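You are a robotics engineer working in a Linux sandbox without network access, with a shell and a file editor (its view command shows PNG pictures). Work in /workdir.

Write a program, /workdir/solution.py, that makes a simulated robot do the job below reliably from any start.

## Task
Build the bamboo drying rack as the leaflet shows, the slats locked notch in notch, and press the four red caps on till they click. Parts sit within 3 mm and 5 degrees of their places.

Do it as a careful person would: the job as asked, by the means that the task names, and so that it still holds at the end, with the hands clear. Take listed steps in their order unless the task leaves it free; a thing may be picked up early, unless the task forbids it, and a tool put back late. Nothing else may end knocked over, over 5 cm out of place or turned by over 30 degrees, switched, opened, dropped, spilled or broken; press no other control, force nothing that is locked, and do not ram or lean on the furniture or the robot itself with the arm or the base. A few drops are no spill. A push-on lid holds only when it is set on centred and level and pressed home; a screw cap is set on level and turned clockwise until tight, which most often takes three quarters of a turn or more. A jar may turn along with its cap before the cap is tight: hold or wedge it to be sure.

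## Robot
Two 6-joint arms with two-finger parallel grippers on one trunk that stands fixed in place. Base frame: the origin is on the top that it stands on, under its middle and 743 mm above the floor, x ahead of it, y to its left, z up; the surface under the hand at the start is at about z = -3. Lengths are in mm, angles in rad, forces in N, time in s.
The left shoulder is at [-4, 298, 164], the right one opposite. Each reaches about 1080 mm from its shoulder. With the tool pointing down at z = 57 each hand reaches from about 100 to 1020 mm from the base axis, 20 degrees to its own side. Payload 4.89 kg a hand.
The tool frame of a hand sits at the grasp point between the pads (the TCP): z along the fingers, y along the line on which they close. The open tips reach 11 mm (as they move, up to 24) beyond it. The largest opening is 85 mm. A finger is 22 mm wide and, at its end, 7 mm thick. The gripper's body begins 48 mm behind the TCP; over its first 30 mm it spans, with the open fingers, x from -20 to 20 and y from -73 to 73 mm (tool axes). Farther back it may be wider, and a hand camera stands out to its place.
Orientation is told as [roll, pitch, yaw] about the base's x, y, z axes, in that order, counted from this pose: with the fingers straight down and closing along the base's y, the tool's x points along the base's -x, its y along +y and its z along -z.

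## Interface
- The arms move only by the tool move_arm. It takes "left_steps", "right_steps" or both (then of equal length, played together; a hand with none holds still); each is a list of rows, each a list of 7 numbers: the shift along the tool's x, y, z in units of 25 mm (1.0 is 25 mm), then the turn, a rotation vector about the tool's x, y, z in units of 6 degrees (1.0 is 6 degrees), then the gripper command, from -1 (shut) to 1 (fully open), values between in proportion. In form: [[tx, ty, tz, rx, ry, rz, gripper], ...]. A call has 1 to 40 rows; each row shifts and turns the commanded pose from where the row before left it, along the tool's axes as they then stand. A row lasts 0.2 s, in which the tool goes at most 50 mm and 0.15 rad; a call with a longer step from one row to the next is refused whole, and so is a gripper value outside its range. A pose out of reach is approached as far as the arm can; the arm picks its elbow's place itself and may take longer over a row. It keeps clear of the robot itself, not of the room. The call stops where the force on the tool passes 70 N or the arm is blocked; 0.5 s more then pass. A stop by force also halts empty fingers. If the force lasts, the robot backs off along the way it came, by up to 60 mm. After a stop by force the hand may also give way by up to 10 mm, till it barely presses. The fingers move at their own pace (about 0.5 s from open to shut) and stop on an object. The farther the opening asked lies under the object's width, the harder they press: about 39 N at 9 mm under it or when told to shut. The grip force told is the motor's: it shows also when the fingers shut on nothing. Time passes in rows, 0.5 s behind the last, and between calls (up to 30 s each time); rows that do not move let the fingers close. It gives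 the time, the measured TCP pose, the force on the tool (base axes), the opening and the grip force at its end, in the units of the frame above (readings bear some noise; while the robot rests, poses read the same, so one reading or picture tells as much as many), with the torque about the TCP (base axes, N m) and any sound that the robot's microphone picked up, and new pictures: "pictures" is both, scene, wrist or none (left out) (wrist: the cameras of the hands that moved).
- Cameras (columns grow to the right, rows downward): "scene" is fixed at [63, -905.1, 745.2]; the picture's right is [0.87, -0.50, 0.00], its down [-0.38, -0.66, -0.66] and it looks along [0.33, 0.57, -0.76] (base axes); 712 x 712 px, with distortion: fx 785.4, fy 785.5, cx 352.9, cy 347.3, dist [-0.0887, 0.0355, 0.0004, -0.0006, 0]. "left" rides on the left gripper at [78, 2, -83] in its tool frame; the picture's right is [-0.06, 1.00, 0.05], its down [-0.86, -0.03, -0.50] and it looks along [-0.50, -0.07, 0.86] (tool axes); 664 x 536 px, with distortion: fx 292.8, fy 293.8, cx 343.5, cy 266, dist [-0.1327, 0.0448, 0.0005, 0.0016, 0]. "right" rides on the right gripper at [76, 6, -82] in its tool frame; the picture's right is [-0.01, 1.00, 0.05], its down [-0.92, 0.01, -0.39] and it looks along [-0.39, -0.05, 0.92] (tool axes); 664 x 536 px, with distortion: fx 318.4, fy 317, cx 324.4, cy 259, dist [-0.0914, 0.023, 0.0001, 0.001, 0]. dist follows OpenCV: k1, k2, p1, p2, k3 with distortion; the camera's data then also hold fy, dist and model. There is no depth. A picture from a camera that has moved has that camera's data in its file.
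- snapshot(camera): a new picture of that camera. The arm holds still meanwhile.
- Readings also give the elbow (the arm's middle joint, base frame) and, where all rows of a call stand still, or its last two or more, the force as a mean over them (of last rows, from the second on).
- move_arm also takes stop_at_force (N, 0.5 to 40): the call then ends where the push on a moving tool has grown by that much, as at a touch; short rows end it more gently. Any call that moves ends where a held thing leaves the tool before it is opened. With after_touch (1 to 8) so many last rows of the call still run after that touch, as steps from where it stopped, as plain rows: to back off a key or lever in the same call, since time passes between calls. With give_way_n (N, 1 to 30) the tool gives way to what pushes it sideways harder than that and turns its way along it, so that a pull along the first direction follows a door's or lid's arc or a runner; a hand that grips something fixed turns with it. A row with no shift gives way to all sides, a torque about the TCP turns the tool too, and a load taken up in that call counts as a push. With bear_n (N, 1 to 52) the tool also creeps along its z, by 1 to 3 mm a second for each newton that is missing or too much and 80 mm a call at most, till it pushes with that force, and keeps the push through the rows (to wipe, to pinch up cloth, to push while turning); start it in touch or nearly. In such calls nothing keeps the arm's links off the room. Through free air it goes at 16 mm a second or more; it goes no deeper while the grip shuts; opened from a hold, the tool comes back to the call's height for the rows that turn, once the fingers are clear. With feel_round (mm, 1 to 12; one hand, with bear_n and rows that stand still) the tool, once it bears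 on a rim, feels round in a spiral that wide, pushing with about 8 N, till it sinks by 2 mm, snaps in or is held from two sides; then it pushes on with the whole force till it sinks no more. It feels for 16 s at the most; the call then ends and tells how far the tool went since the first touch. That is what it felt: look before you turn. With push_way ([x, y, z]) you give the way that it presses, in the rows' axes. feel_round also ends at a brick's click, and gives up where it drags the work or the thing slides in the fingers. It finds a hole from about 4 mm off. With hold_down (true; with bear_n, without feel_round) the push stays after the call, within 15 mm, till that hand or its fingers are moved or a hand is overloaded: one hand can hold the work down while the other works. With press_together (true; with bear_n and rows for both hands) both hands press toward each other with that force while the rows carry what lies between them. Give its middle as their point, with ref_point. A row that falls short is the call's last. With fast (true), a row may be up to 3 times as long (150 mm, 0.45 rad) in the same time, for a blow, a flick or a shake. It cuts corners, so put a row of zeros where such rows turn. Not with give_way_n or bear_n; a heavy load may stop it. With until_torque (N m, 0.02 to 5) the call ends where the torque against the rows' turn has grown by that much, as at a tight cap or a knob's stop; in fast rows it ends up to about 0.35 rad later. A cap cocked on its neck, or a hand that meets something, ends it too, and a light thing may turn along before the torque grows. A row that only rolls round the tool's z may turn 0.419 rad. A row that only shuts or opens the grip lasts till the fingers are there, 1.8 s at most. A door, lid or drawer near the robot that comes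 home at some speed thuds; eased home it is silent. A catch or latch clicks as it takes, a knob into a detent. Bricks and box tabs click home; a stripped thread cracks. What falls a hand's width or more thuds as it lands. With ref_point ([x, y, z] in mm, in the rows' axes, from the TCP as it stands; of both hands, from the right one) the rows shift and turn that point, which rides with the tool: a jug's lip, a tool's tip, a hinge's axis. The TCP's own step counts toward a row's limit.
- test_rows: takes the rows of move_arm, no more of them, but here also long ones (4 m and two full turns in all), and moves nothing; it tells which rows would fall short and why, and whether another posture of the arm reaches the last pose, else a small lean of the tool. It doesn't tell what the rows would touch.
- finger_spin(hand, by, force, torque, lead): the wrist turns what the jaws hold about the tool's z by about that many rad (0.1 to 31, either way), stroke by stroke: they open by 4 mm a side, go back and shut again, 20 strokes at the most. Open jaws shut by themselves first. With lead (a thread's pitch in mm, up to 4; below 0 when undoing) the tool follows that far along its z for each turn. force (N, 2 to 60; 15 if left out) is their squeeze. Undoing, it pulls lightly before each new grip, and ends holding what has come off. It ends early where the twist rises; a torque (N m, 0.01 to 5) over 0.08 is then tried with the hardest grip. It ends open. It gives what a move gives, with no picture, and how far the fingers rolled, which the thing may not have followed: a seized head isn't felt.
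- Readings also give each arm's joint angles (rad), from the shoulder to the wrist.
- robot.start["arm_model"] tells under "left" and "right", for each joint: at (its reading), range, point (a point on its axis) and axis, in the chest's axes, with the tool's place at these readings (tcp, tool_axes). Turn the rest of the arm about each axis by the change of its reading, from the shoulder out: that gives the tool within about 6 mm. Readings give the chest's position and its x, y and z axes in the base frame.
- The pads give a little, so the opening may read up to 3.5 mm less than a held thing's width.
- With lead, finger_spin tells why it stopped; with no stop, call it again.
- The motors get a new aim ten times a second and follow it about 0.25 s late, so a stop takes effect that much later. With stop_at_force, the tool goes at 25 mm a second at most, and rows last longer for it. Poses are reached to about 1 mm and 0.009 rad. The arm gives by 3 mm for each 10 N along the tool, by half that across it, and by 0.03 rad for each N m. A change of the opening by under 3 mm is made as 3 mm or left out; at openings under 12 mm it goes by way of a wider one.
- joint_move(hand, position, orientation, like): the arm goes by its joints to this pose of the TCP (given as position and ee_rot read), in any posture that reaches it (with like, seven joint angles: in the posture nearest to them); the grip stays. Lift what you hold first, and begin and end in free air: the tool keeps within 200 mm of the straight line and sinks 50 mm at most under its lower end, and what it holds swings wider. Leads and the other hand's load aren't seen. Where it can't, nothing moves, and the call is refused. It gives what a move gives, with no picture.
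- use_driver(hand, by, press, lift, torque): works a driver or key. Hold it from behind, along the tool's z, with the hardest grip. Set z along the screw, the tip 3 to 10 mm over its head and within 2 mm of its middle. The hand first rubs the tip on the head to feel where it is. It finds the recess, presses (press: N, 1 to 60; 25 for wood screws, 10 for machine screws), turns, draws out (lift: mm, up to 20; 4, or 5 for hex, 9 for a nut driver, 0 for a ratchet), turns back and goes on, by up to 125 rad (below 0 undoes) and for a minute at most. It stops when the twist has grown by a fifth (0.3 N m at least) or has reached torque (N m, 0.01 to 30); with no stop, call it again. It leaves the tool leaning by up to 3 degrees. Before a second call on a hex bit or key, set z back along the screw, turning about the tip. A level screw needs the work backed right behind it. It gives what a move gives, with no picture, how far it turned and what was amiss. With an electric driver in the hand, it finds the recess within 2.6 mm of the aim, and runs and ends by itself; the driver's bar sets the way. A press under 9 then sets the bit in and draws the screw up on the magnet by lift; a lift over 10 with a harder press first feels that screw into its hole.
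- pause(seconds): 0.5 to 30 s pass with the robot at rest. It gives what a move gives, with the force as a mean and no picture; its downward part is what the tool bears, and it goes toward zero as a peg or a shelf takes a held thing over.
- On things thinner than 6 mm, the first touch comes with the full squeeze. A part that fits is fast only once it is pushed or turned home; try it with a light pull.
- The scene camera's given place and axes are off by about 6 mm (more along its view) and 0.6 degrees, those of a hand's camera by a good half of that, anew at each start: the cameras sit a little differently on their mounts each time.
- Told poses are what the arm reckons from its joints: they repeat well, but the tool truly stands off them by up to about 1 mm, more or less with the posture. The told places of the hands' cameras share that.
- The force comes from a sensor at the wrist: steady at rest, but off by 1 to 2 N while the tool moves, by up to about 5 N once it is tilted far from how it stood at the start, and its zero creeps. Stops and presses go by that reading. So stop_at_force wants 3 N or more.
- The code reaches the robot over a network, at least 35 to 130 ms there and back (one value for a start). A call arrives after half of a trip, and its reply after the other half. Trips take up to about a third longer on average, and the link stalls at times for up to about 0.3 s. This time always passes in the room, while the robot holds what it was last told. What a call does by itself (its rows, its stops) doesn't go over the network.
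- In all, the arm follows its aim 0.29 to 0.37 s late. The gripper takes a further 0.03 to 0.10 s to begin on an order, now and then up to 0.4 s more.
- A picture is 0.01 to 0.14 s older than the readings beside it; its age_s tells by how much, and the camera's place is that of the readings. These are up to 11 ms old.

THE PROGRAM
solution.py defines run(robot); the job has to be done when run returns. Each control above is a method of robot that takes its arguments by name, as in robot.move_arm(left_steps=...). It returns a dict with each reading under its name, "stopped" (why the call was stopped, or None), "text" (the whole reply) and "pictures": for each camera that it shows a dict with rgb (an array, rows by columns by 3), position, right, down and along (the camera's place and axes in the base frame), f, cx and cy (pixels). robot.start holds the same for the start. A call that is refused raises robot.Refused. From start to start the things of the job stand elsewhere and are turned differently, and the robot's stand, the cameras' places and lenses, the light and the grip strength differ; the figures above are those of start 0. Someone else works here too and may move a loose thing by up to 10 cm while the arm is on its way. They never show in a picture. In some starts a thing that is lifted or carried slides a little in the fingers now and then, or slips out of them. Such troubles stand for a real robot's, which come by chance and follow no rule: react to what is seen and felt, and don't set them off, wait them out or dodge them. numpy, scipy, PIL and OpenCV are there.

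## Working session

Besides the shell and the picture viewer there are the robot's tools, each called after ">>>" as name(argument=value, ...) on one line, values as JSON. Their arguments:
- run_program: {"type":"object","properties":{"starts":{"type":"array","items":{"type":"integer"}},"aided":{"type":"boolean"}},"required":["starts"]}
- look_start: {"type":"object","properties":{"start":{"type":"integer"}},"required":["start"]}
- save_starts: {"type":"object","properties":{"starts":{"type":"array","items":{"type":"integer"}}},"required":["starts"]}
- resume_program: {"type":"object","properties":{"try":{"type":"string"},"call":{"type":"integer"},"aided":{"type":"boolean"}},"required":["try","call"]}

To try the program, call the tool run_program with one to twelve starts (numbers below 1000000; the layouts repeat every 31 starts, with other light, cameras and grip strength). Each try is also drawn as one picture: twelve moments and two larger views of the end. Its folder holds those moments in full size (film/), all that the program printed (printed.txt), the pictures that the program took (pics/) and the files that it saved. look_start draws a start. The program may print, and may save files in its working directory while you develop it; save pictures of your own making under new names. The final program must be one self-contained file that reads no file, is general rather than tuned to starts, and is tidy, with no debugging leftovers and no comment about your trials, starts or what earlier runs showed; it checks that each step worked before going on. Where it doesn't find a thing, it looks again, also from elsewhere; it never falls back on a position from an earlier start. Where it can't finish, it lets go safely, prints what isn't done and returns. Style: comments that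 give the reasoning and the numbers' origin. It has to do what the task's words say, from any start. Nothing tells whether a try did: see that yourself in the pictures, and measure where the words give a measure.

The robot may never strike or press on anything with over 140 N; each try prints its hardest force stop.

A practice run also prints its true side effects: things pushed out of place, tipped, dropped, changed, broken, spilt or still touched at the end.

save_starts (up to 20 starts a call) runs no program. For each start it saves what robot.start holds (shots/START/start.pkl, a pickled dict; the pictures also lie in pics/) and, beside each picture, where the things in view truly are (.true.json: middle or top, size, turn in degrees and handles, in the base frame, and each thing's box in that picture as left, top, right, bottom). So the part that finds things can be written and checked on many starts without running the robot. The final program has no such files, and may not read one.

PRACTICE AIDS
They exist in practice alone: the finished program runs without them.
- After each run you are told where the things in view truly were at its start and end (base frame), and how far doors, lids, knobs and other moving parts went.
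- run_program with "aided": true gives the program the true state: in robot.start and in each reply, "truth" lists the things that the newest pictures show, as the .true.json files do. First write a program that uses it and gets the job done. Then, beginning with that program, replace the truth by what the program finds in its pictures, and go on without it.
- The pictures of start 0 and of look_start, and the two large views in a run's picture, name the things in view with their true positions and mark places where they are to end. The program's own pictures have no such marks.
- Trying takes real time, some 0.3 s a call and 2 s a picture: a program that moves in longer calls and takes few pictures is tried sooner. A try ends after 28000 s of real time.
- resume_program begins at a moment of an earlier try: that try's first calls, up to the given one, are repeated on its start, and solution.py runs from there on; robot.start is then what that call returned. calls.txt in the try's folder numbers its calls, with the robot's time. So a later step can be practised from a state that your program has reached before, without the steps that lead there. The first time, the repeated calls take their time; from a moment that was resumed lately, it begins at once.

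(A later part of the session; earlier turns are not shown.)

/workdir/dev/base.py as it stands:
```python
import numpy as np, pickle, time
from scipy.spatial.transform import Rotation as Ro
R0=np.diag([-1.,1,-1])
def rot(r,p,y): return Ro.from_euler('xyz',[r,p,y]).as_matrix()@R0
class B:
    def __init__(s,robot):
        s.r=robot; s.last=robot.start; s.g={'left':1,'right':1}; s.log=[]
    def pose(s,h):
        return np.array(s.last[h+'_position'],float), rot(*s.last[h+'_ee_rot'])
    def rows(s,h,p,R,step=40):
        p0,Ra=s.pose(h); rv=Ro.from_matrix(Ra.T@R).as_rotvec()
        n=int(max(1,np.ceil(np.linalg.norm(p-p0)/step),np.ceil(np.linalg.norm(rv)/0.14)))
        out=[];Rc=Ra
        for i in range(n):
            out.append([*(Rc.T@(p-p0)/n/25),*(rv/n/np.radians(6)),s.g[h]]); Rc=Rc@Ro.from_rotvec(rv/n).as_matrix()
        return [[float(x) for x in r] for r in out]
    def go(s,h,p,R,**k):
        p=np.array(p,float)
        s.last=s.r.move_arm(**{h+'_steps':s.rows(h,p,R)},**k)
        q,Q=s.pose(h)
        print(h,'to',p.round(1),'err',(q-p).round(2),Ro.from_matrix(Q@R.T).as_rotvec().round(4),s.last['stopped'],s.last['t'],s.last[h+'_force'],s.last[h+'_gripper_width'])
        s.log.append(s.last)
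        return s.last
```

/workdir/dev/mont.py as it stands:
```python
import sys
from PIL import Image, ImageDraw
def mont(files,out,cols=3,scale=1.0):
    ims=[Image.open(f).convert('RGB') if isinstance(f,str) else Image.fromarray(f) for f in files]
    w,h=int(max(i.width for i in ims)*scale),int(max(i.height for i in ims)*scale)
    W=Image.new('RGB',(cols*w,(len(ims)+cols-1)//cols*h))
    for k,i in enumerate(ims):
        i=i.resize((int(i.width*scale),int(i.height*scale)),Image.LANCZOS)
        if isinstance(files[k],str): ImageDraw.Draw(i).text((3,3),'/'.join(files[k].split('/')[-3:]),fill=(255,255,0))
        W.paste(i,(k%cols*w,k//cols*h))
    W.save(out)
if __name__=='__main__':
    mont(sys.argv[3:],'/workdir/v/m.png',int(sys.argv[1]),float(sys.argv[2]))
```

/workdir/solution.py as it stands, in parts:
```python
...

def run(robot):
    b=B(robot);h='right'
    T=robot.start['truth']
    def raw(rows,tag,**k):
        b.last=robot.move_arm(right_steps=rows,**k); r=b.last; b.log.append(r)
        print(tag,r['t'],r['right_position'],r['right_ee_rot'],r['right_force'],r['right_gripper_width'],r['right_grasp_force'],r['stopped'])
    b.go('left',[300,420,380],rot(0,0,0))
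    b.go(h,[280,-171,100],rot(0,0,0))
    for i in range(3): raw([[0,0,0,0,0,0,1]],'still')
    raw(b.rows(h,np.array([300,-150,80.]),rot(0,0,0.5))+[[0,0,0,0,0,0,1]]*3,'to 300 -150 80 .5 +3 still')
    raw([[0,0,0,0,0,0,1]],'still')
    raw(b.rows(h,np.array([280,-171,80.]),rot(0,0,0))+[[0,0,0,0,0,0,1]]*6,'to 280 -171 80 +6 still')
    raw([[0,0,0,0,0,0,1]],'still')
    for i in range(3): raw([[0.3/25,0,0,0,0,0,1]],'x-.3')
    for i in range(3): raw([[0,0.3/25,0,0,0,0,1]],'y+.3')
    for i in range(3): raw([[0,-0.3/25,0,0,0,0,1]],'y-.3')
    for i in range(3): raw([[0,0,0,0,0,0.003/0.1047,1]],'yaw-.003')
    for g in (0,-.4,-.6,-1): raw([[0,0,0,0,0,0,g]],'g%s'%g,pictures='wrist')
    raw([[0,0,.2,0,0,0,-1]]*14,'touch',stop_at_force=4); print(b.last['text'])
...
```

View /workdir/v/m.png

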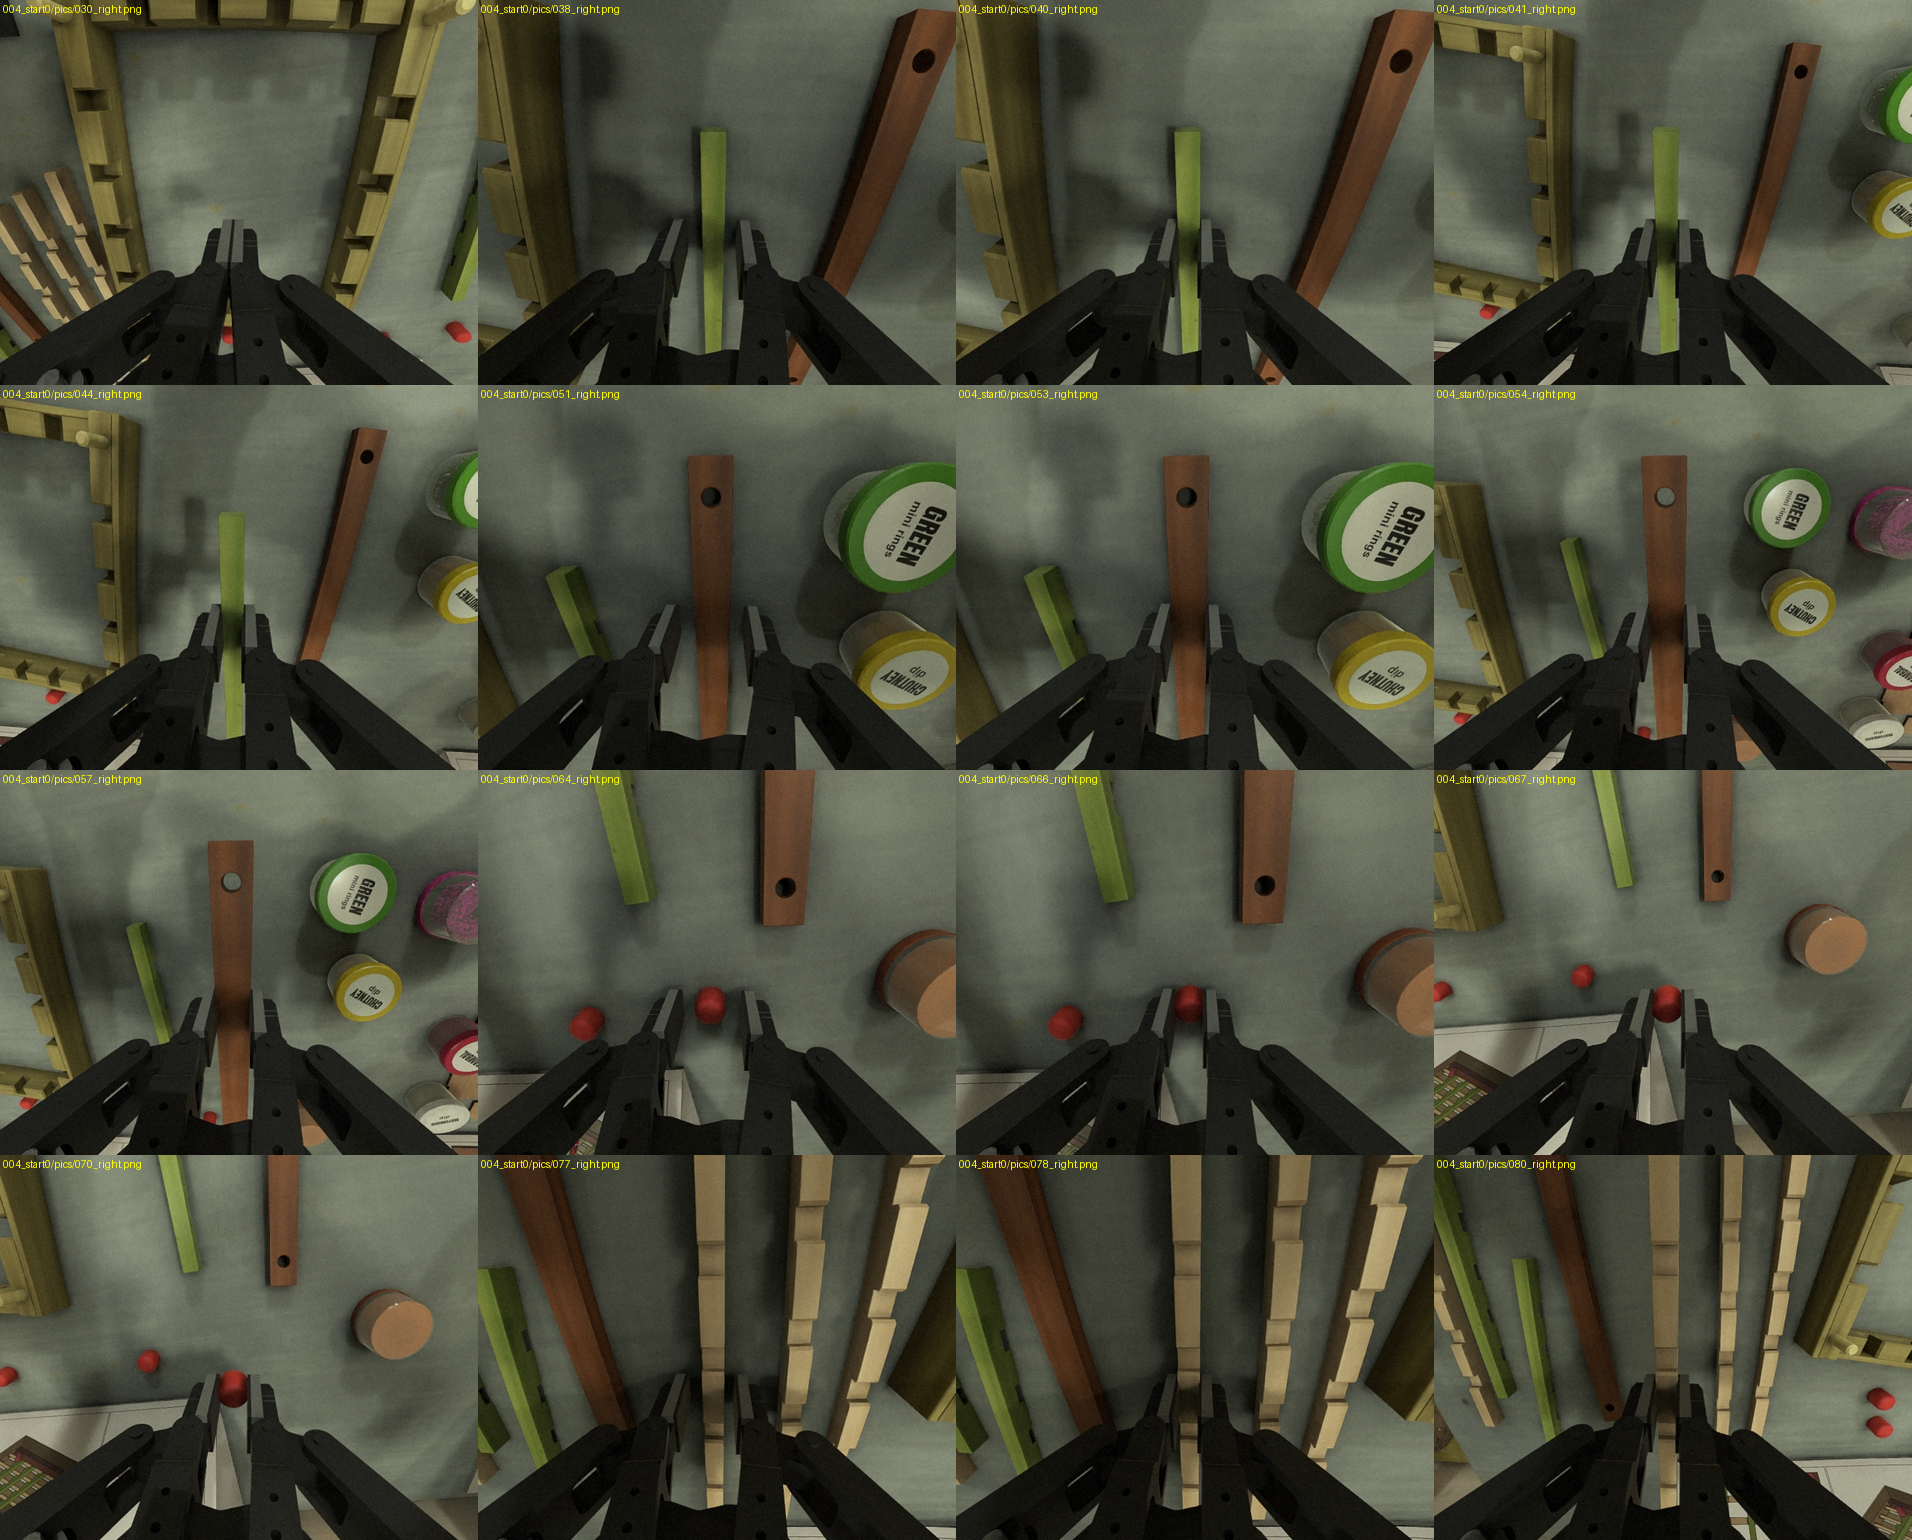

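```bash
cd /workdir; python3 - <<'E'
import pickle,numpy as np
np.set_printoptions(precision=4,suppress=True,linewidth=200)
L=pickle.load(open('runs/004_start0/log.pkl','rb'))
for r in L[1:36]:
    if 't' in r: print(r['t'],r['right_position'],r['right_ee_rot'],r['right_joint angles'],r['right_elbow'])
for r in L:
    if 'taken' in r: print({k:v for k,v in r.items() if k not in('truth','pictures')}, {k:v for k,v in r['pictures']['right'].items() if k!='rgb'});break
print(L[-1].keys())
E
```

```text
5.8 [279.7, -171.4, 100.4] [0.0, -0.004, 0.0] [0.433, -0.271, 0.0, 2.471, 2.204, 1.571, 0.431] [-46.1, -461.0, 573.9]
6.7 [279.9, -171.2, 100.4] [0.004, -0.004, 0.0] [0.431, -0.271, 0.0, 2.473, 2.206, 1.569, 0.429] [-46.1, -461.0, 573.9]
7.6 [279.9, -171.2, 100.4] [0.004, -0.004, 0.0] [0.431, -0.271, 0.0, 2.473, 2.206, 1.569, 0.429] [-46.1, -461.0, 573.9]
8.5 [279.9, -171.2, 100.4] [0.004, -0.004, 0.0] [0.431, -0.271, 0.0, 2.473, 2.206, 1.569, 0.429] [-46.1, -461.0, 573.9]
10.6 [300.3, -149.8, 79.9] [-0.004, 0.006, 0.501] [0.468, -0.126, 0.0, 2.433, 2.302, 1.576, -0.033] [9.8, -438.1, 585.9]
11.5 [300.3, -149.8, 80.0] [-0.004, 0.006, 0.501] [0.468, -0.126, 0.0, 2.433, 2.302, 1.576, -0.033] [9.8, -438.1, 585.9]
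14.2 [280.0, -170.7, 79.6] [0.002, -0.002, 0.0] [0.433, -0.218, 0.0, 2.506, 2.29, 1.571, 0.433] [-26.0, -451.8, 578.9]
15.1 [280.0, -170.7, 79.6] [0.002, -0.002, 0.0] [0.433, -0.218, 0.0, 2.506, 2.29, 1.571, 0.433] [-27.0, -452.1, 579.0]
15.9 [280.0, -170.7, 79.6] [0.002, -0.002, 0.0] [0.433, -0.218, 0.0, 2.506, 2.29, 1.571, 0.433] [-27.0, -452.1, 579.0]
16.8 [280.0, -170.7, 79.6] [0.002, -0.002, 0.0] [0.433, -0.218, 0.0, 2.506, 2.29, 1.571, 0.433] [-27.0, -452.1, 579.0]
17.7 [280.0, -170.7, 79.6] [0.002, -0.002, 0.0] [0.433, -0.218, 0.0, 2.506, 2.29, 1.571, 0.433] [-27.0, -452.1, 579.0]
18.6 [279.0, -170.3, 79.7] [0.002, -0.002, 0.0] [0.436, -0.218, 0.0, 2.506, 2.29, 1.571, 0.435] [-27.0, -453.1, 579.0]
19.5 [279.0, -170.3, 79.7] [0.002, -0.002, 0.0] [0.435, -0.218, 0.0, 2.506, 2.29, 1.571, 0.435] [-27.0, -453.1, 579.0]
20.4 [279.0, -170.3, 79.7] [0.002, -0.002, 0.0] [0.435, -0.218, 0.0, 2.506, 2.29, 1.571, 0.435] [-27.0, -453.1, 579.0]
21.3 [279.0, -170.3, 79.7] [0.002, -0.002, 0.0] [0.435, -0.218, 0.0, 2.506, 2.29, 1.571, 0.435] [-27.0, -453.1, 579.0]
22.2 [279.0, -170.3, 79.7] [0.002, -0.002, 0.0] [0.435, -0.218, 0.0, 2.506, 2.29, 1.571, 0.435] [-27.0, -453.1, 579.0]
23.1 [279.0, -170.3, 79.7] [0.002, -0.002, 0.0] [0.435, -0.218, 0.0, 2.506, 2.29, 1.571, 0.435] [-27.0, -453.1, 579.0]
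24.0 [279.0, -170.3, 79.7] [0.002, -0.002, 0.0] [0.435, -0.218, 0.0, 2.506, 2.29, 1.571, 0.435] [-27.0, -453.1, 579.0]
24.9 [279.5, -171.5, 79.5] [0.002, -0.002, -0.008] [0.431, -0.222, 0.0, 2.508, 2.29, 1.571, 0.44] [-28.1, -453.2, 578.9]
25.8 [279.4, -171.5, 79.5] [0.002, -0.002, -0.008] [0.431, -0.222, 0.0, 2.508, 2.29, 1.571, 0.44] [-28.1, -453.2, 578.9]
26.9 [279.4, -171.5, 79.4] [0.002, -0.002, -0.008] [0.431, -0.222, 0.0, 2.508, 2.29, 1.571, 0.44] [-28.1, -453.2, 578.9]
28.0 [279.4, -171.5, 79.4] [0.002, -0.002, -0.008] [0.431, -0.222, 0.0, 2.508, 2.29, 1.571, 0.44] [-28.1, -453.2, 578.9]
29.1 [279.4, -171.5, 79.3] [0.002, -0.002, -0.008] [0.431, -0.222, 0.0, 2.508, 2.29, 1.571, 0.44] [-28.1, -453.2, 578.9]
30.2 [279.4, -171.5, 79.3] [0.002, -0.002, -0.008] [0.431, -0.222, 0.0, 2.508, 2.29, 1.571, 0.44] [-28.1, -453.2, 578.9]
33.6 [279.3, -170.8, 20.9] [0.0, 0.003, -0.009] [0.433, -0.033, 0.0, 2.583, 2.546, 1.569, 0.44] [44.3, -419.9, 588.9]
34.6 [279.3, -170.9, 20.6] [0.0, 0.002, -0.009] [0.433, -0.033, 0.0, 2.585, 2.55, 1.569, 0.44] [44.3, -419.9, 588.9]
36.1 [279.4, -171.4, 119.6] [0.003, -0.002, 0.0] [0.429, -0.311, 0.0, 2.438, 2.129, 1.569, 0.429] [-61.0, -468.0, 568.9]
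37.8 [252.3, 23.6, 120.3] [-0.002, 0.0, 0.134] [0.881, 0.103, 0.0, 2.077, 2.178, 1.573, 0.747] [82.0, -382.0, 587.0]
40.1 [253.0, 21.8, 23.8] [-0.002, 0.0, 0.143] [0.878, 0.283, 0.0, 2.185, 2.466, 1.571, 0.735] [130.1, -323.9, 571.9]
41.6 [253.0, 21.8, 24.0] [-0.002, 0.0, 0.143] [0.878, 0.283, 0.0, 2.183, 2.466, 1.571, 0.735] [130.1, -323.9, 571.9]
43.7 [253.0, 22.2, 88.9] [-0.002, 0.0, 0.143] [0.878, 0.152, 0.0, 2.121, 2.271, 1.571, 0.735] [96.0, -366.0, 583.9]
55.8 [251.5, 22.8, 30.7] [0.003, -0.003, 0.143] [0.88, 0.267, 0.0, 2.183, 2.454, 1.569, 0.737] [126.0, -329.0, 574.1]
58.4 [252.6, 23.2, 23.7] [0.005, 0.0, 0.135] [0.878, 0.284, 0.0, 2.185, 2.471, 1.567, 0.744] [131.1, -324.0, 572.0]
59.7 [252.6, 23.2, 23.7] [0.003, 0.0, 0.135] [0.878, 0.284, 0.0, 2.185, 2.471, 1.567, 0.744] [131.1, -324.0, 572.0]
{'stopped': None, 'text': 'taken', 'taken': ''} {'position': array([176.9,  17.8, 170.2]), 'right': array([-0.1339,  0.9895, -0.0538]), 'down': array([0.9078, 0.1442, 0.3938]), 'along': array([ 0.3975,  0.0039, -0.9177]), 'f': 318.4, 'cx': 324.4, 'cy': 259.0, 'fy': 317.0, 'dist': array([-0.0914,  0.023 ,  0.0001,  0.001 ,  0.    ]), 'model': 'radial', 'age_s': 0.05}
dict_keys(['stopped', 'text', 't', 'left_position', 'left_ee_rot', 'left_force', 'left_ft_torque', 'left_gripper_width', 'left_grasp_force', 'left_joint angles', 'left_elbow', 'right_position', 'right_ee_rot', 'right_force', 'right_ft_torque', 'right_gripper_width', 'right_grasp_force', 'right_joint angles', 'right_elbow', "right joints allow a turn about the tool's z of", 'chest position', 'chest axes', 'stops so far', 'truth', 'pictures'])
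```

```bash
cd /workdir; python3 - <<'E'
s=open('dev/base.py').read()
s=s.replace("s.log=[]","s.log=[]; s.cmd={h:s.pose(h) for h in s.g}").replace("p0,Ra=s.pose(h);","p0,Ra=s.cmd[h]; s.cmd[h]=(p,R);").replace("s.log.append(s.last)","s.last['cmd']=dict(s.cmd); s.log.append(s.last)").replace("        print(h,","        if k: print(h,")
open('dev/base.py','w').write(s)
s+='''
def run(robot):
    b=B(robot);h='right'
    b.go('left',[300,420,380],rot(0,0,0))
    b.go(h,[300,-100,330],rot(0,0,0))
    b.go(h,[300,0,130],rot(0,0,0))
    for y in list(np.arange(0,10,.5))+list(np.arange(10,0,-.5)): b.go(h,[300-y,0,130-y],rot(0,0,y*0.004))
    rng=np.random.default_rng(0)
    for i in range(30): b.go(h,np.array([300,0,150])+rng.uniform(-30,30,3),rot(0,0,rng.uniform(-.1,.1)))
    pickle.dump([robot.start['arm_model']]+b.log,open('log.pkl','wb'))
'''
open('solution.py','w').write(s)
E
```

```text
(no output)
```

>>> run_program(starts=[0,3], aided=true)

```text
start 0: the program ran to its end; ended at 74 s after 73 calls; force stops 0; side effects: none; picture: runs/005_start0/film.png
truly, at the start (base frame, mm): rack frame middle [280.0, -171.0, 24.0], turned -2.0 degrees; long slat middle [385.0, -307.0, 5.0], turned 6.0 degrees; short slat middle [355.0, -639.0, 5.0], turned 7.0 degrees; long slat middle [403.0, -341.0, 5.0], turned 9.0 degrees; short slat middle [462.0, -501.0, 5.0], turned 1.0 degrees; long slat middle [422.0, -383.0, 5.0], turned -174.0 degrees; short slat middle [396.0, -554.0, 5.0], turned 6.0 degrees; long slat middle [411.0, -581.0, 5.0], turned -174.0 degrees; short slat middle [292.0, 28.0, 5.0], turned 8.0 degrees; top rail middle [269.0, 101.0, 3.0], turned 3.0 degrees; top rail middle [379.0, -460.0, 3.0], turned 12.0 degrees; peg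 cap middle [468.0, -6.0, 5.0], turned 154.0 degrees; peg cap middle [451.0, 73.0, 5.0], turned -23.0 degrees; peg cap middle [489.0, -167.0, 5.0], turned 97.0 degrees; peg cap middle [456.0, -182.0, 5.0], turned -144.0 degrees; leaflet middle [631.0, -142.0, 130.0], turned -82.0 degrees
truly, at the end (base frame, mm): rack frame middle [280.0, -171.0, 24.0], turned -2.0 degrees; long slat middle [385.0, -307.0, 5.0], turned 6.0 degrees; short slat middle [355.0, -639.0, 5.0], turned 7.0 degrees; long slat middle [403.0, -341.0, 5.0], turned 9.0 degrees; short slat middle [462.0, -501.0, 5.0], turned 1.0 degrees; long slat middle [422.0, -383.0, 5.0], turned -174.0 degrees; short slat middle [396.0, -554.0, 5.0], turned 6.0 degrees; long slat middle [411.0, -581.0, 5.0], turned -174.0 degrees; short slat middle [292.0, 28.0, 5.0], turned 8.0 degrees; top rail middle [269.0, 101.0, 3.0], turned 3.0 degrees; top rail middle [379.0, -460.0, 3.0], turned 12.0 degrees; peg cap middle [468.0, -6.0, 5.0], turned 154.0 degrees; peg cap middle [451.0, 73.0, 5.0], turned -23.0 degrees; peg cap middle [489.0, -167.0, 5.0], turned 97.0 degrees; peg cap middle [456.0, -182.0, 5.0], turned -144.0 degrees; satay middle [431.0, 192.0, 12.0], turned 160.0 degrees

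start 3: the program ran to its end; ended at 74 s after 73 calls; force stops 0; side effects: none; picture: runs/005_start3/film.png
truly, at the start (base frame, mm): rack frame middle [302.0, 32.0, 27.0], turned -91.0 degrees; long slat middle [318.0, -142.0, 7.0], turned -1.0 degrees; short slat middle [348.0, -196.0, 7.0], turned 180.0 degrees; long slat middle [461.0, -327.0, 7.0], turned -2.0 degrees; short slat middle [316.0, -354.0, 7.0], turned -15.0 degrees; long slat middle [314.0, -226.0, 7.0], turned -2.0 degrees; short slat middle [240.0, -398.0, 7.0], turned -9.0 degrees; long slat middle [333.0, -282.0, 7.0], turned 8.0 degrees; short slat middle [283.0, -451.0, 7.0], turned -4.0 degrees; top rail middle [338.0, 295.0, 5.0], turned 8.0 degrees; top rail middle [341.0, 216.0, 5.0], turned -4.0 degrees; peg cap middle [447.0, 171.0, 7.0], turned 102.0 degrees; peg cap middle [446.0, 67.0, 7.0], turned 109.0 degrees; peg cap middle [449.0, 13.0, 7.0], turned -21.0 degrees; peg cap middle [461.0, -67.0, 7.0], turned -152.0 degrees; leaflet middle [588.0, -7.0, 132.0], turned -91.0 degrees
truly, at the end (base frame, mm): rack frame middle [302.0, 32.0, 27.0], turned -91.0 degrees; long slat middle [318.0, -142.0, 7.0], turned -1.0 degrees; short slat middle [348.0, -196.0, 7.0], turned 180.0 degrees; long slat middle [461.0, -327.0, 7.0], turned -2.0 degrees; short slat middle [316.0, -354.0, 7.0], turned -15.0 degrees; long slat middle [314.0, -226.0, 7.0], turned -2.0 degrees; short slat middle [240.0, -398.0, 7.0], turned -9.0 degrees; long slat middle [333.0, -282.0, 7.0], turned 8.0 degrees; short slat middle [283.0, -451.0, 7.0], turned -4.0 degrees; top rail middle [338.0, 295.0, 5.0], turned 8.0 degrees; top rail middle [341.0, 216.0, 5.0], turned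 -4.0 degrees; peg cap middle [447.0, 171.0, 7.0], turned 102.0 degrees; peg cap middle [446.0, 67.0, 7.0], turned 109.0 degrees; peg cap middle [449.0, 13.0, 7.0], turned -21.0 degrees; peg cap middle [461.0, -67.0, 7.0], turned -152.0 degrees; leaflet middle [588.0, -7.0, 132.0], turned -91.0 degrees
```

```bash
cd /workdir; ls runs; cat > dev/jt.py <<'E'
import pickle,numpy as np,sys,glob
from scipy.spatial.transform import Rotation as Ro
from scipy.optimize import least_squares
np.set_printoptions(precision=1,suppress=True,linewidth=200)
R0=np.diag([-1.,1,-1])
for d in sorted(glob.glob('runs/*'))[-2:]:
  L=pickle.load(open(d+'/log.pkl','rb'));M=L[0]['right']
  def fk(q):
    p=np.array(M['tcp']);R=np.array(M['tool_axes']).T
    for j in range(6,-1,-1):
        Q=Ro.from_rotvec(np.array(M['axis'][j])*(q[j]-M['at'][j])).as_matrix();o=np.array(M['point'][j]);p=o+Q@(p-o);R=Q@R
    return p+[0,0,164],R
  def ik(p,R,q0):
    def f(q):
        a,b=fk(q);return np.r_[a-p,300*Ro.from_matrix(b@R.T).as_rotvec(),q[2]]
    return least_squares(f,q0).x
  I=[0,1,3,4,5,6];q00=None;E=[];EE=[]
  for i,r in enumerate(L[3:]):
    q=np.array(r['right_joint angles']);qc=ik(*r['cmd']['right'],q)
    Rm=Ro.from_euler('xyz',r['right_ee_rot']).as_matrix()@R0
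    if q00 is None:q00=qc
    e=np.r_[r['right_position']-r['cmd']['right'][0],1000*Ro.from_matrix(Rm@r['cmd']['right'][1].T).as_rotvec()]
    if i<41: print((qc-q00)[I]*1000,(q-q00)[I]*1000,e)
    else: E.append(e);EE.append((q-qc)[I]*1000)
  print(np.mean(E,0),np.std(E,0),np.abs(E).max(0));print(np.mean(EE,0),np.std(EE,0),np.abs(EE).max(0))
E
python3 dev/jt.py
```

```text
003_start0
004_start0
005_start0
005_start3
[0. 0. 0. 0. 0. 0.] [ 0.   1.3 -1.8 -2.5  3.1 -1. ] [ 0.6 -0.1  0.2 -3.  -2.   2. ]
[0. 0. 0. 0. 0. 0.] [ 0.  -0.7  0.2  1.5  2.1 -1. ] [ 0.5 -0.2  0.1  0.  -2.   1. ]
[ 0.7  0.2  1.3  1.5 -0.  -1.3] [ 2.  -0.7  0.2  1.5  2.1  0. ] [ 0.   0.2  0.7  0.  -3.  -1. ]
[ 1.5  0.3  2.7  3.  -0.  -2.5] [2.  1.3 1.2 4.5 2.1 0. ] [ 0.7  0.2  0.2  0.  -2.  -3. ]
[ 2.3  0.5  4.   4.5 -0.  -3.7] [2.  1.3 1.2 4.5 2.1 0. ] [ 1.2  0.2  0.8  0.  -2.  -5. ]
[ 3.   0.7  5.4  6.  -0.  -5. ] [ 4.  -0.7  5.2  8.5  2.1 -7. ] [ 0.4 -0.1  0.   0.  -3.   3. ]
[ 3.8  0.8  6.7  7.6 -0.  -6.2] [ 4.  -0.7  5.2  6.5  2.1 -7. ] [ 0.9 -0.1  0.5  0.  -2.   1. ]
[ 4.5  1.   8.1  9.1 -0.  -7.5] [ 6.   1.3  7.2  9.5  2.1 -5. ] [ 0.4  0.4  0.2  0.  -2.  -1. ]
[ 5.3  1.2  9.4 10.6 -0.  -8.7] [ 6.   1.3  7.2  9.5  2.1 -5. ] [ 0.9  0.3  0.7  0.  -2.  -3. ]
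[  6.    1.4  10.7  12.1  -0.  -10. ] [ 7.   1.3 10.2 13.5  2.1 -3. ] [-0.1  0.1  0.1  0.  -3.  -5. ]
[  6.8   1.6  12.1  13.6  -0.  -11.2] [  7.    1.3  10.2  13.5   2.1 -12. ] [ 0.4  0.1  0.6  0.1 -4.   1. ]
[  7.5   1.7  13.4  15.1  -0.  -12.5] [  7.    3.3  12.2  16.5   2.1 -12. ] [ 1.   0.1 -0.1  0.  -2.  -1. ]
[  8.3   1.9  14.7  16.7  -0.  -13.7] [  9.    3.3  12.2  16.5   2.1 -10. ] [ 0.6  0.8  0.5  0.1 -4.  -3. ]
[  9.1   2.1  16.1  18.2  -0.  -14.9] [  9.    1.3  15.2  20.5   2.1 -10. ] [ 0.5 -0.3 -0.1  0.1 -4.  -5. ]
[  9.8   2.3  17.4  19.7  -0.  -16.2] [ 11.    3.3  15.2  20.5   2.1 -17. ] [ 0.3  0.2  0.4  0.1 -4.   2. ]
[ 10.6   2.5  18.7  21.2  -0.  -17.4] [ 11.    3.3  15.2  20.5   2.1 -17. ] [ 0.8  0.2  0.9  0.1 -4.  -0. ]
[ 11.4   2.7  20.   22.8  -0.  -18.6] [ 13.    1.3  21.2  23.5   2.1 -15. ] [ 0.  -0.   0.5  0.1 -4.  -2. ]
[ 12.1   2.9  21.3  24.3  -0.  -19.9] [ 13.    1.3  21.2  23.5   2.1 -15. ] [ 0.5 -0.   0.9  0.1 -2.  -4. ]
[ 12.9   3.2  22.6  25.8  -0.  -21.1] [ 13.    3.3  21.2  27.5   2.1 -15. ] [ 0.9  0.   0.3  0.1 -2.  -6. ]
[ 13.7   3.4  24.   27.3  -0.  -22.3] [ 14.    3.3  22.2  27.5   2.1 -22. ] [ 0.5  0.5  0.9  0.1 -4.   1. ]
[ 14.4   3.6  25.3  28.9  -0.  -23.6] [ 14.    3.3  26.2  30.5   2.1 -22. ] [ 0.4 -0.4  0.2  0.1 -2.  -1. ]
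[ 15.2   3.8  26.6  30.4  -0.  -24.8] [ 16.    3.3  26.2  30.5   2.1 -21. ] [ 0.   0.2  0.8  0.2 -4.  -3. ]
[ 14.4   3.6  25.3  28.9  -0.  -23.6] [ 14.    3.3  26.2  30.5   2.1 -22. ] [ 0.6 -0.4  0.2  0.1 -2.  -1. ]
[ 13.7   3.4  24.   27.3  -0.  -22.3] [ 14.    1.3  24.2  27.5   2.1 -22. ] [ 0.  -0.2  0.7  0.1 -4.   1. ]
[ 12.9   3.2  22.6  25.8  -0.  -21.1] [ 13.    3.3  22.2  27.5   2.1 -24. ] [ 1.  -0.   0.2  0.1 -2.   3. ]
[ 12.1   2.9  21.3  24.3  -0.  -19.9] [ 13.    1.3  21.2  23.5   2.1 -15. ] [ 0.4  0.   0.7  0.1 -2.  -4. ]
[ 11.4   2.7  20.   22.8  -0.  -18.6] [ 13.    1.3  21.2  23.5   2.1 -15. ] [-0.1  0.   0.1  0.1 -2.  -2. ]
[ 10.6   2.5  18.7  21.2  -0.  -17.4] [ 11.    1.3  19.2  22.5   2.1 -17. ] [ 0.2 -0.7  0.6  0.1 -2.  -0. ]
[  9.8   2.3  17.4  19.7  -0.  -16.2] [ 11.    3.3  17.2  20.5   2.1 -17. ] [ 0.2  0.5  0.1  0.1 -2.   2. ]
[  9.1   2.1  16.1  18.2  -0.  -14.9] [  9.    1.3  15.2  18.5   2.1 -19. ] [ 0.6 -0.1  0.4  0.1 -2.   4. ]
[  8.3   1.9  14.7  16.7  -0.  -13.7] [  9.    1.3  15.2  18.5   2.1 -10. ] [ 0.1 -0.1 -0.1  0.  -1.  -3. ]
[  7.5   1.7  13.4  15.1  -0.  -12.5] [  9.   -0.7  14.2  15.5   2.1 -10. ] [-0.4 -0.1  0.7  0.1 -3.  -1. ]
[  6.8   1.6  12.1  13.6  -0.  -11.2] [  7.    3.3  12.2  15.5   2.1 -12. ] [ 0.4  0.1  0.1  0.  -1.   1. ]
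[  6.    1.4  10.7  12.1  -0.  -10. ] [  7.    1.3  10.2  13.5   2.1 -12. ] [ 0.   0.3  0.5  0.1 -3.   3. ]
[ 5.3  1.2  9.4 10.6 -0.  -8.7] [ 6.   1.3 10.2 13.5  2.1 -5. ] [ 0.5 -0.3 -0.1  0.  -2.  -4. ]
[ 4.5  1.   8.1  9.1 -0.  -7.5] [ 6.  -0.7  8.2  9.5  2.1 -5. ] [ 0.  -0.4  0.7  0.  -3.  -2. ]
[ 3.8  0.8  6.7  7.6 -0.  -6.2] [ 6.   1.3  7.2  9.5  2.1 -5. ] [-0.1  0.7  0.   0.  -2.   0. ]
[ 3.   0.7  5.4  6.  -0.  -5. ] [ 4.  -0.7  5.2  6.5  2.1 -7. ] [ 0.3  0.2  0.4  0.  -3.   2. ]
[ 2.3  0.5  4.   4.5 -0.  -3.7] [ 4.  -0.7  5.2  6.5  2.1 -7. ] [-0.2  0.2 -0.1  0.  -2.   4. ]
[ 1.5  0.3  2.7  3.  -0.  -2.5] [ 2.  -0.7  3.2  4.5  2.1  0. ] [ 0.3 -0.6  0.4  0.  -2.  -2. ]
[ 0.7  0.2  1.3  1.5 -0.  -1.3] [ 2.  -0.7  0.2  1.5  2.1  0. ] [ 0.2  0.4  0.6  0.  -3.   0. ]
[ 0.4  0.2  0.4 -0.3 -2.1  0.4] [0.3 0.3 0.3 2.6 2.5 2.5] [1.1 0.7 1.  6.9 7.2 4.9]
[ 0.3  0.1 -0.8  0.2  1.6  0.1] [1.6 1.6 2.  3.1 2.5 2.9] [4.6 3.  4.5 8.4 7.1 5.5]
[0. 0. 0. 0. 0. 0.] [ 0.  -0.9  1.6 -0.3  2.1  0.1] [-0.6 -0.2 -0.1 -2.   0.   0. ]
[-0. -0.  0.  0. -0. -0.] [ 0.  -1.9  3.6  2.7  0.1  0.1] [-0.5 -0.3  0.2  2.  -2.   0. ]
[ 0.8  0.2  1.3  1.5  0.  -1.2] [ 0.  -0.9  5.6  6.7  0.1  0.1] [ 0.  -0.3 -0.5  2.  -2.  -2. ]
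[ 1.5  0.3  2.7  3.   0.  -2.5] [ 2.  -1.9  5.6  6.7  0.1  2.1] [-0.4 -0.1  0.2  2.  -2.  -4. ]
[ 2.3  0.5  4.   4.5  0.  -3.7] [ 2.  -0.9  7.6  8.7  0.1 -6.9] [ 0.  -0.2 -0.4  2.  -2.   3. ]
[ 3.   0.7  5.4  6.   0.  -5. ] [ 4.  -0.9  7.6  9.7  0.1 -4.9] [-0.5  0.3  0.1  2.  -2.   1. ]
[ 3.8  0.8  6.7  7.6  0.  -6.2] [ 2.  -0.9 10.6 11.7  0.1 -4.9] [-0.2 -0.6 -0.5  2.  -2.  -1. ]
[ 4.5  1.   8.1  9.1  0.  -7.5] [ 6.  -0.9 10.6 13.7  0.1 -2.9] [-0.7 -0.5 -0.2  2.  -2.  -3. ]
[ 5.3  1.2  9.4 10.6  0.  -8.7] [ 6.  -0.9 12.6 15.7  0.1 -2.9] [-0.2 -0.4 -0.7  2.  -2.  -5. ]
[  6.    1.4  10.7  12.1   0.  -10. ] [  6.   -0.9  12.6  15.7   0.1 -11.9] [ 0.3 -0.4 -0.2  2.  -2.   1. ]
[  6.8   1.5  12.1  13.6   0.  -11.2] [ 7.  -0.9 14.6 15.7  0.1 -9.9] [-0.2  0.2  0.3  2.  -2.  -1. ]
[  7.5   1.7  13.4  15.1   0.  -12.5] [ 7.   1.1 14.6 18.7  0.1 -9.9] [ 0.5 -0.  -0.3  2.  -2.  -3. ]
[  8.3   1.9  14.7  16.7   0.  -13.7] [ 7.  -0.9 17.6 18.7  0.1 -7.9] [-0.5 -0.3  0.2  2.  -2.  -5. ]
[  9.1   2.1  16.1  18.2   0.  -14.9] [  7.    1.1  19.6  22.7   0.1 -16.9] [ 0.1 -0.4 -0.4  2.  -1.9  2. ]
[  9.8   2.3  17.4  19.7   0.  -16.2] [ 11.   -0.9  19.6  22.7   0.1 -14.9] [-0.6 -0.2  0.3  2.1 -1.9  0. ]
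[ 10.6   2.5  18.7  21.2   0.  -17.4] [ 11.    1.1  21.6  25.7   0.1 -14.9] [ 0.1 -0.3 -0.2  2.1 -1.9 -2. ]
[ 11.4   2.7  20.   22.8   0.  -18.6] [ 13.    1.1  21.6  25.7   0.1 -13.9] [-0.3  0.2  0.2  2.1 -1.9 -4. ]
[ 12.1   2.9  21.3  24.3   0.  -19.9] [ 11.    1.1  24.6  29.7   0.1 -14.9] [-0.3 -0.6 -0.3  2.1 -1.9 -6. ]
[ 12.9   3.2  22.7  25.8   0.  -21.1] [ 14.    1.1  26.6  29.7   0.1 -21.9] [-0.7 -0.3  0.4  2.1 -1.9  1. ]
[ 13.7   3.4  24.   27.3   0.  -22.3] [ 13.    3.1  26.6  30.7   0.1 -20.9] [-0.1 -0.2 -0.4  2.1 -1.9 -1. ]
[ 14.4   3.6  25.3  28.9   0.  -23.6] [ 13.    3.1  26.6  30.7   0.1 -20.9] [ 0.4 -0.2  0.2  2.1 -1.9 -3. ]
[ 15.2   3.8  26.6  30.4   0.  -24.8] [ 16.    3.1  28.6  34.7   0.1 -18.9] [-0.3  0.1 -0.2  2.1 -1.9 -5. ]
[ 14.4   3.6  25.3  28.9   0.  -23.6] [ 13.    3.1  28.6  30.7   0.1 -21.9] [ 0.2 -0.3  0.1  2.1 -1.9 -3. ]
[ 13.7   3.4  24.   27.3   0.  -22.3] [ 13.    3.1  28.6  30.7   0.1 -20.9] [-0.4 -0.3 -0.5  2.1 -1.9 -1. ]
[ 12.9   3.2  22.7  25.8   0.  -21.1] [ 14.    1.1  26.6  29.7   0.1 -20.9] [-0.9 -0.5 -0.2  2.1 -1.9  1. ]
[ 12.1   2.9  21.3  24.3   0.  -19.9] [ 11.    1.1  26.6  29.7   0.1 -23.9] [-0.3 -0.7 -0.5  2.1 -1.9  3. ]
[ 11.4   2.7  20.   22.8   0.  -18.6] [ 13.    1.1  21.6  25.7   0.1 -13.9] [-0.5  0.3  0.   2.1 -1.9 -4. ]
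[ 10.6   2.5  18.7  21.2   0.  -17.4] [ 11.    3.1  21.6  25.7   0.1 -14.9] [-0.1 -0.  -0.7  2.1 -1.9 -2. ]
[  9.8   2.3  17.4  19.7   0.  -16.2] [ 11.    1.1  19.6  22.7   0.1 -14.9] [-0.5 -0.1 -0.2  2.1 -1.9  0. ]
[  9.1   2.1  16.1  18.2   0.  -14.9] [  7.    1.1  19.6  22.7   0.1 -16.9] [ 0.  -0.4 -0.4  2.  -1.9  2. ]
[  8.3   1.9  14.7  16.7   0.  -13.7] [  9.   -0.9  17.6  20.7   0.1 -16.9] [-0.7 -0.3 -0.1  2.  -2.   4. ]
[  7.5   1.7  13.4  15.1   0.  -12.5] [ 9.  -0.9 17.6 20.7  0.1 -7.9] [-1.1 -0.3 -0.7  2.  -2.  -3. ]
[  6.8   1.5  12.1  13.6   0.  -11.2] [ 7.   1.1 14.6 16.7  0.1 -9.9] [-0.2  0.3 -0.2  2.  -2.  -1. ]
[  6.    1.4  10.7  12.1   0.  -10. ] [ 7.   1.1 14.6 16.7  0.1 -9.9] [-0.7  0.3 -0.7  2.  -2.   1. ]
[ 5.3  1.2  9.4 10.6  0.  -8.7] [  6.   -0.9  12.6  13.7   0.1 -11.9] [-0.5 -0.2  0.   2.  -2.   3. ]
[ 4.5  1.   8.1  9.1  0.  -7.5] [ 6.  -1.9 10.6 11.7  0.1 -2.9] [-0.8 -0.1  0.2  2.  -2.  -3. ]
[ 3.8  0.8  6.7  7.6  0.  -6.2] [ 4.  -0.9 10.6 11.7  0.1 -4.9] [-0.2 -0.6  0.   2.  -2.  -1. ]
[ 3.   0.7  5.4  6.   0.  -5. ] [ 4.  -0.9  7.6  8.7  0.1 -4.9] [-0.3  0.2  0.2  2.  -2.   1. ]
[ 2.3  0.5  4.   4.5  0.  -3.7] [ 2.  -0.9  7.6  8.7  0.1 -6.9] [ 0.   0.1 -0.3  2.  -2.   3. ]
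[ 1.5  0.3  2.7  3.   0.  -2.5] [ 2.  -1.9  5.6  6.7  0.1 -6.9] [-0.7  0.1  0.1  2.  -2.   5. ]
[ 0.8  0.2  1.3  1.5  0.  -1.2] [ 0.  -0.9  5.6  6.7  0.1  0.1] [ 0.  -0.4 -0.3  2.  -2.  -2. ]
[-0.1 -0.1 -0.2 -1.2 -1.8  0.1] [0.3 0.3 0.3 2.8 1.3 2.4] [0.8 0.5 1.  7.  4.9 5. ]
[1.2 0.1 0.6 0.7 2.2 1. ] [1.2 1.9 2.1 2.6 2.  2.8] [3.6 4.2 5.6 8.4 5.1 6.1]
```

```bash
cd /workdir; python3 dev/mont.py 4 0.7 shots/{13,20,23,31,21,24,27,12}/pics/000_scene.png shots/{13,20,23,31}/pics/000_right.png
```

```text
(no output)
```

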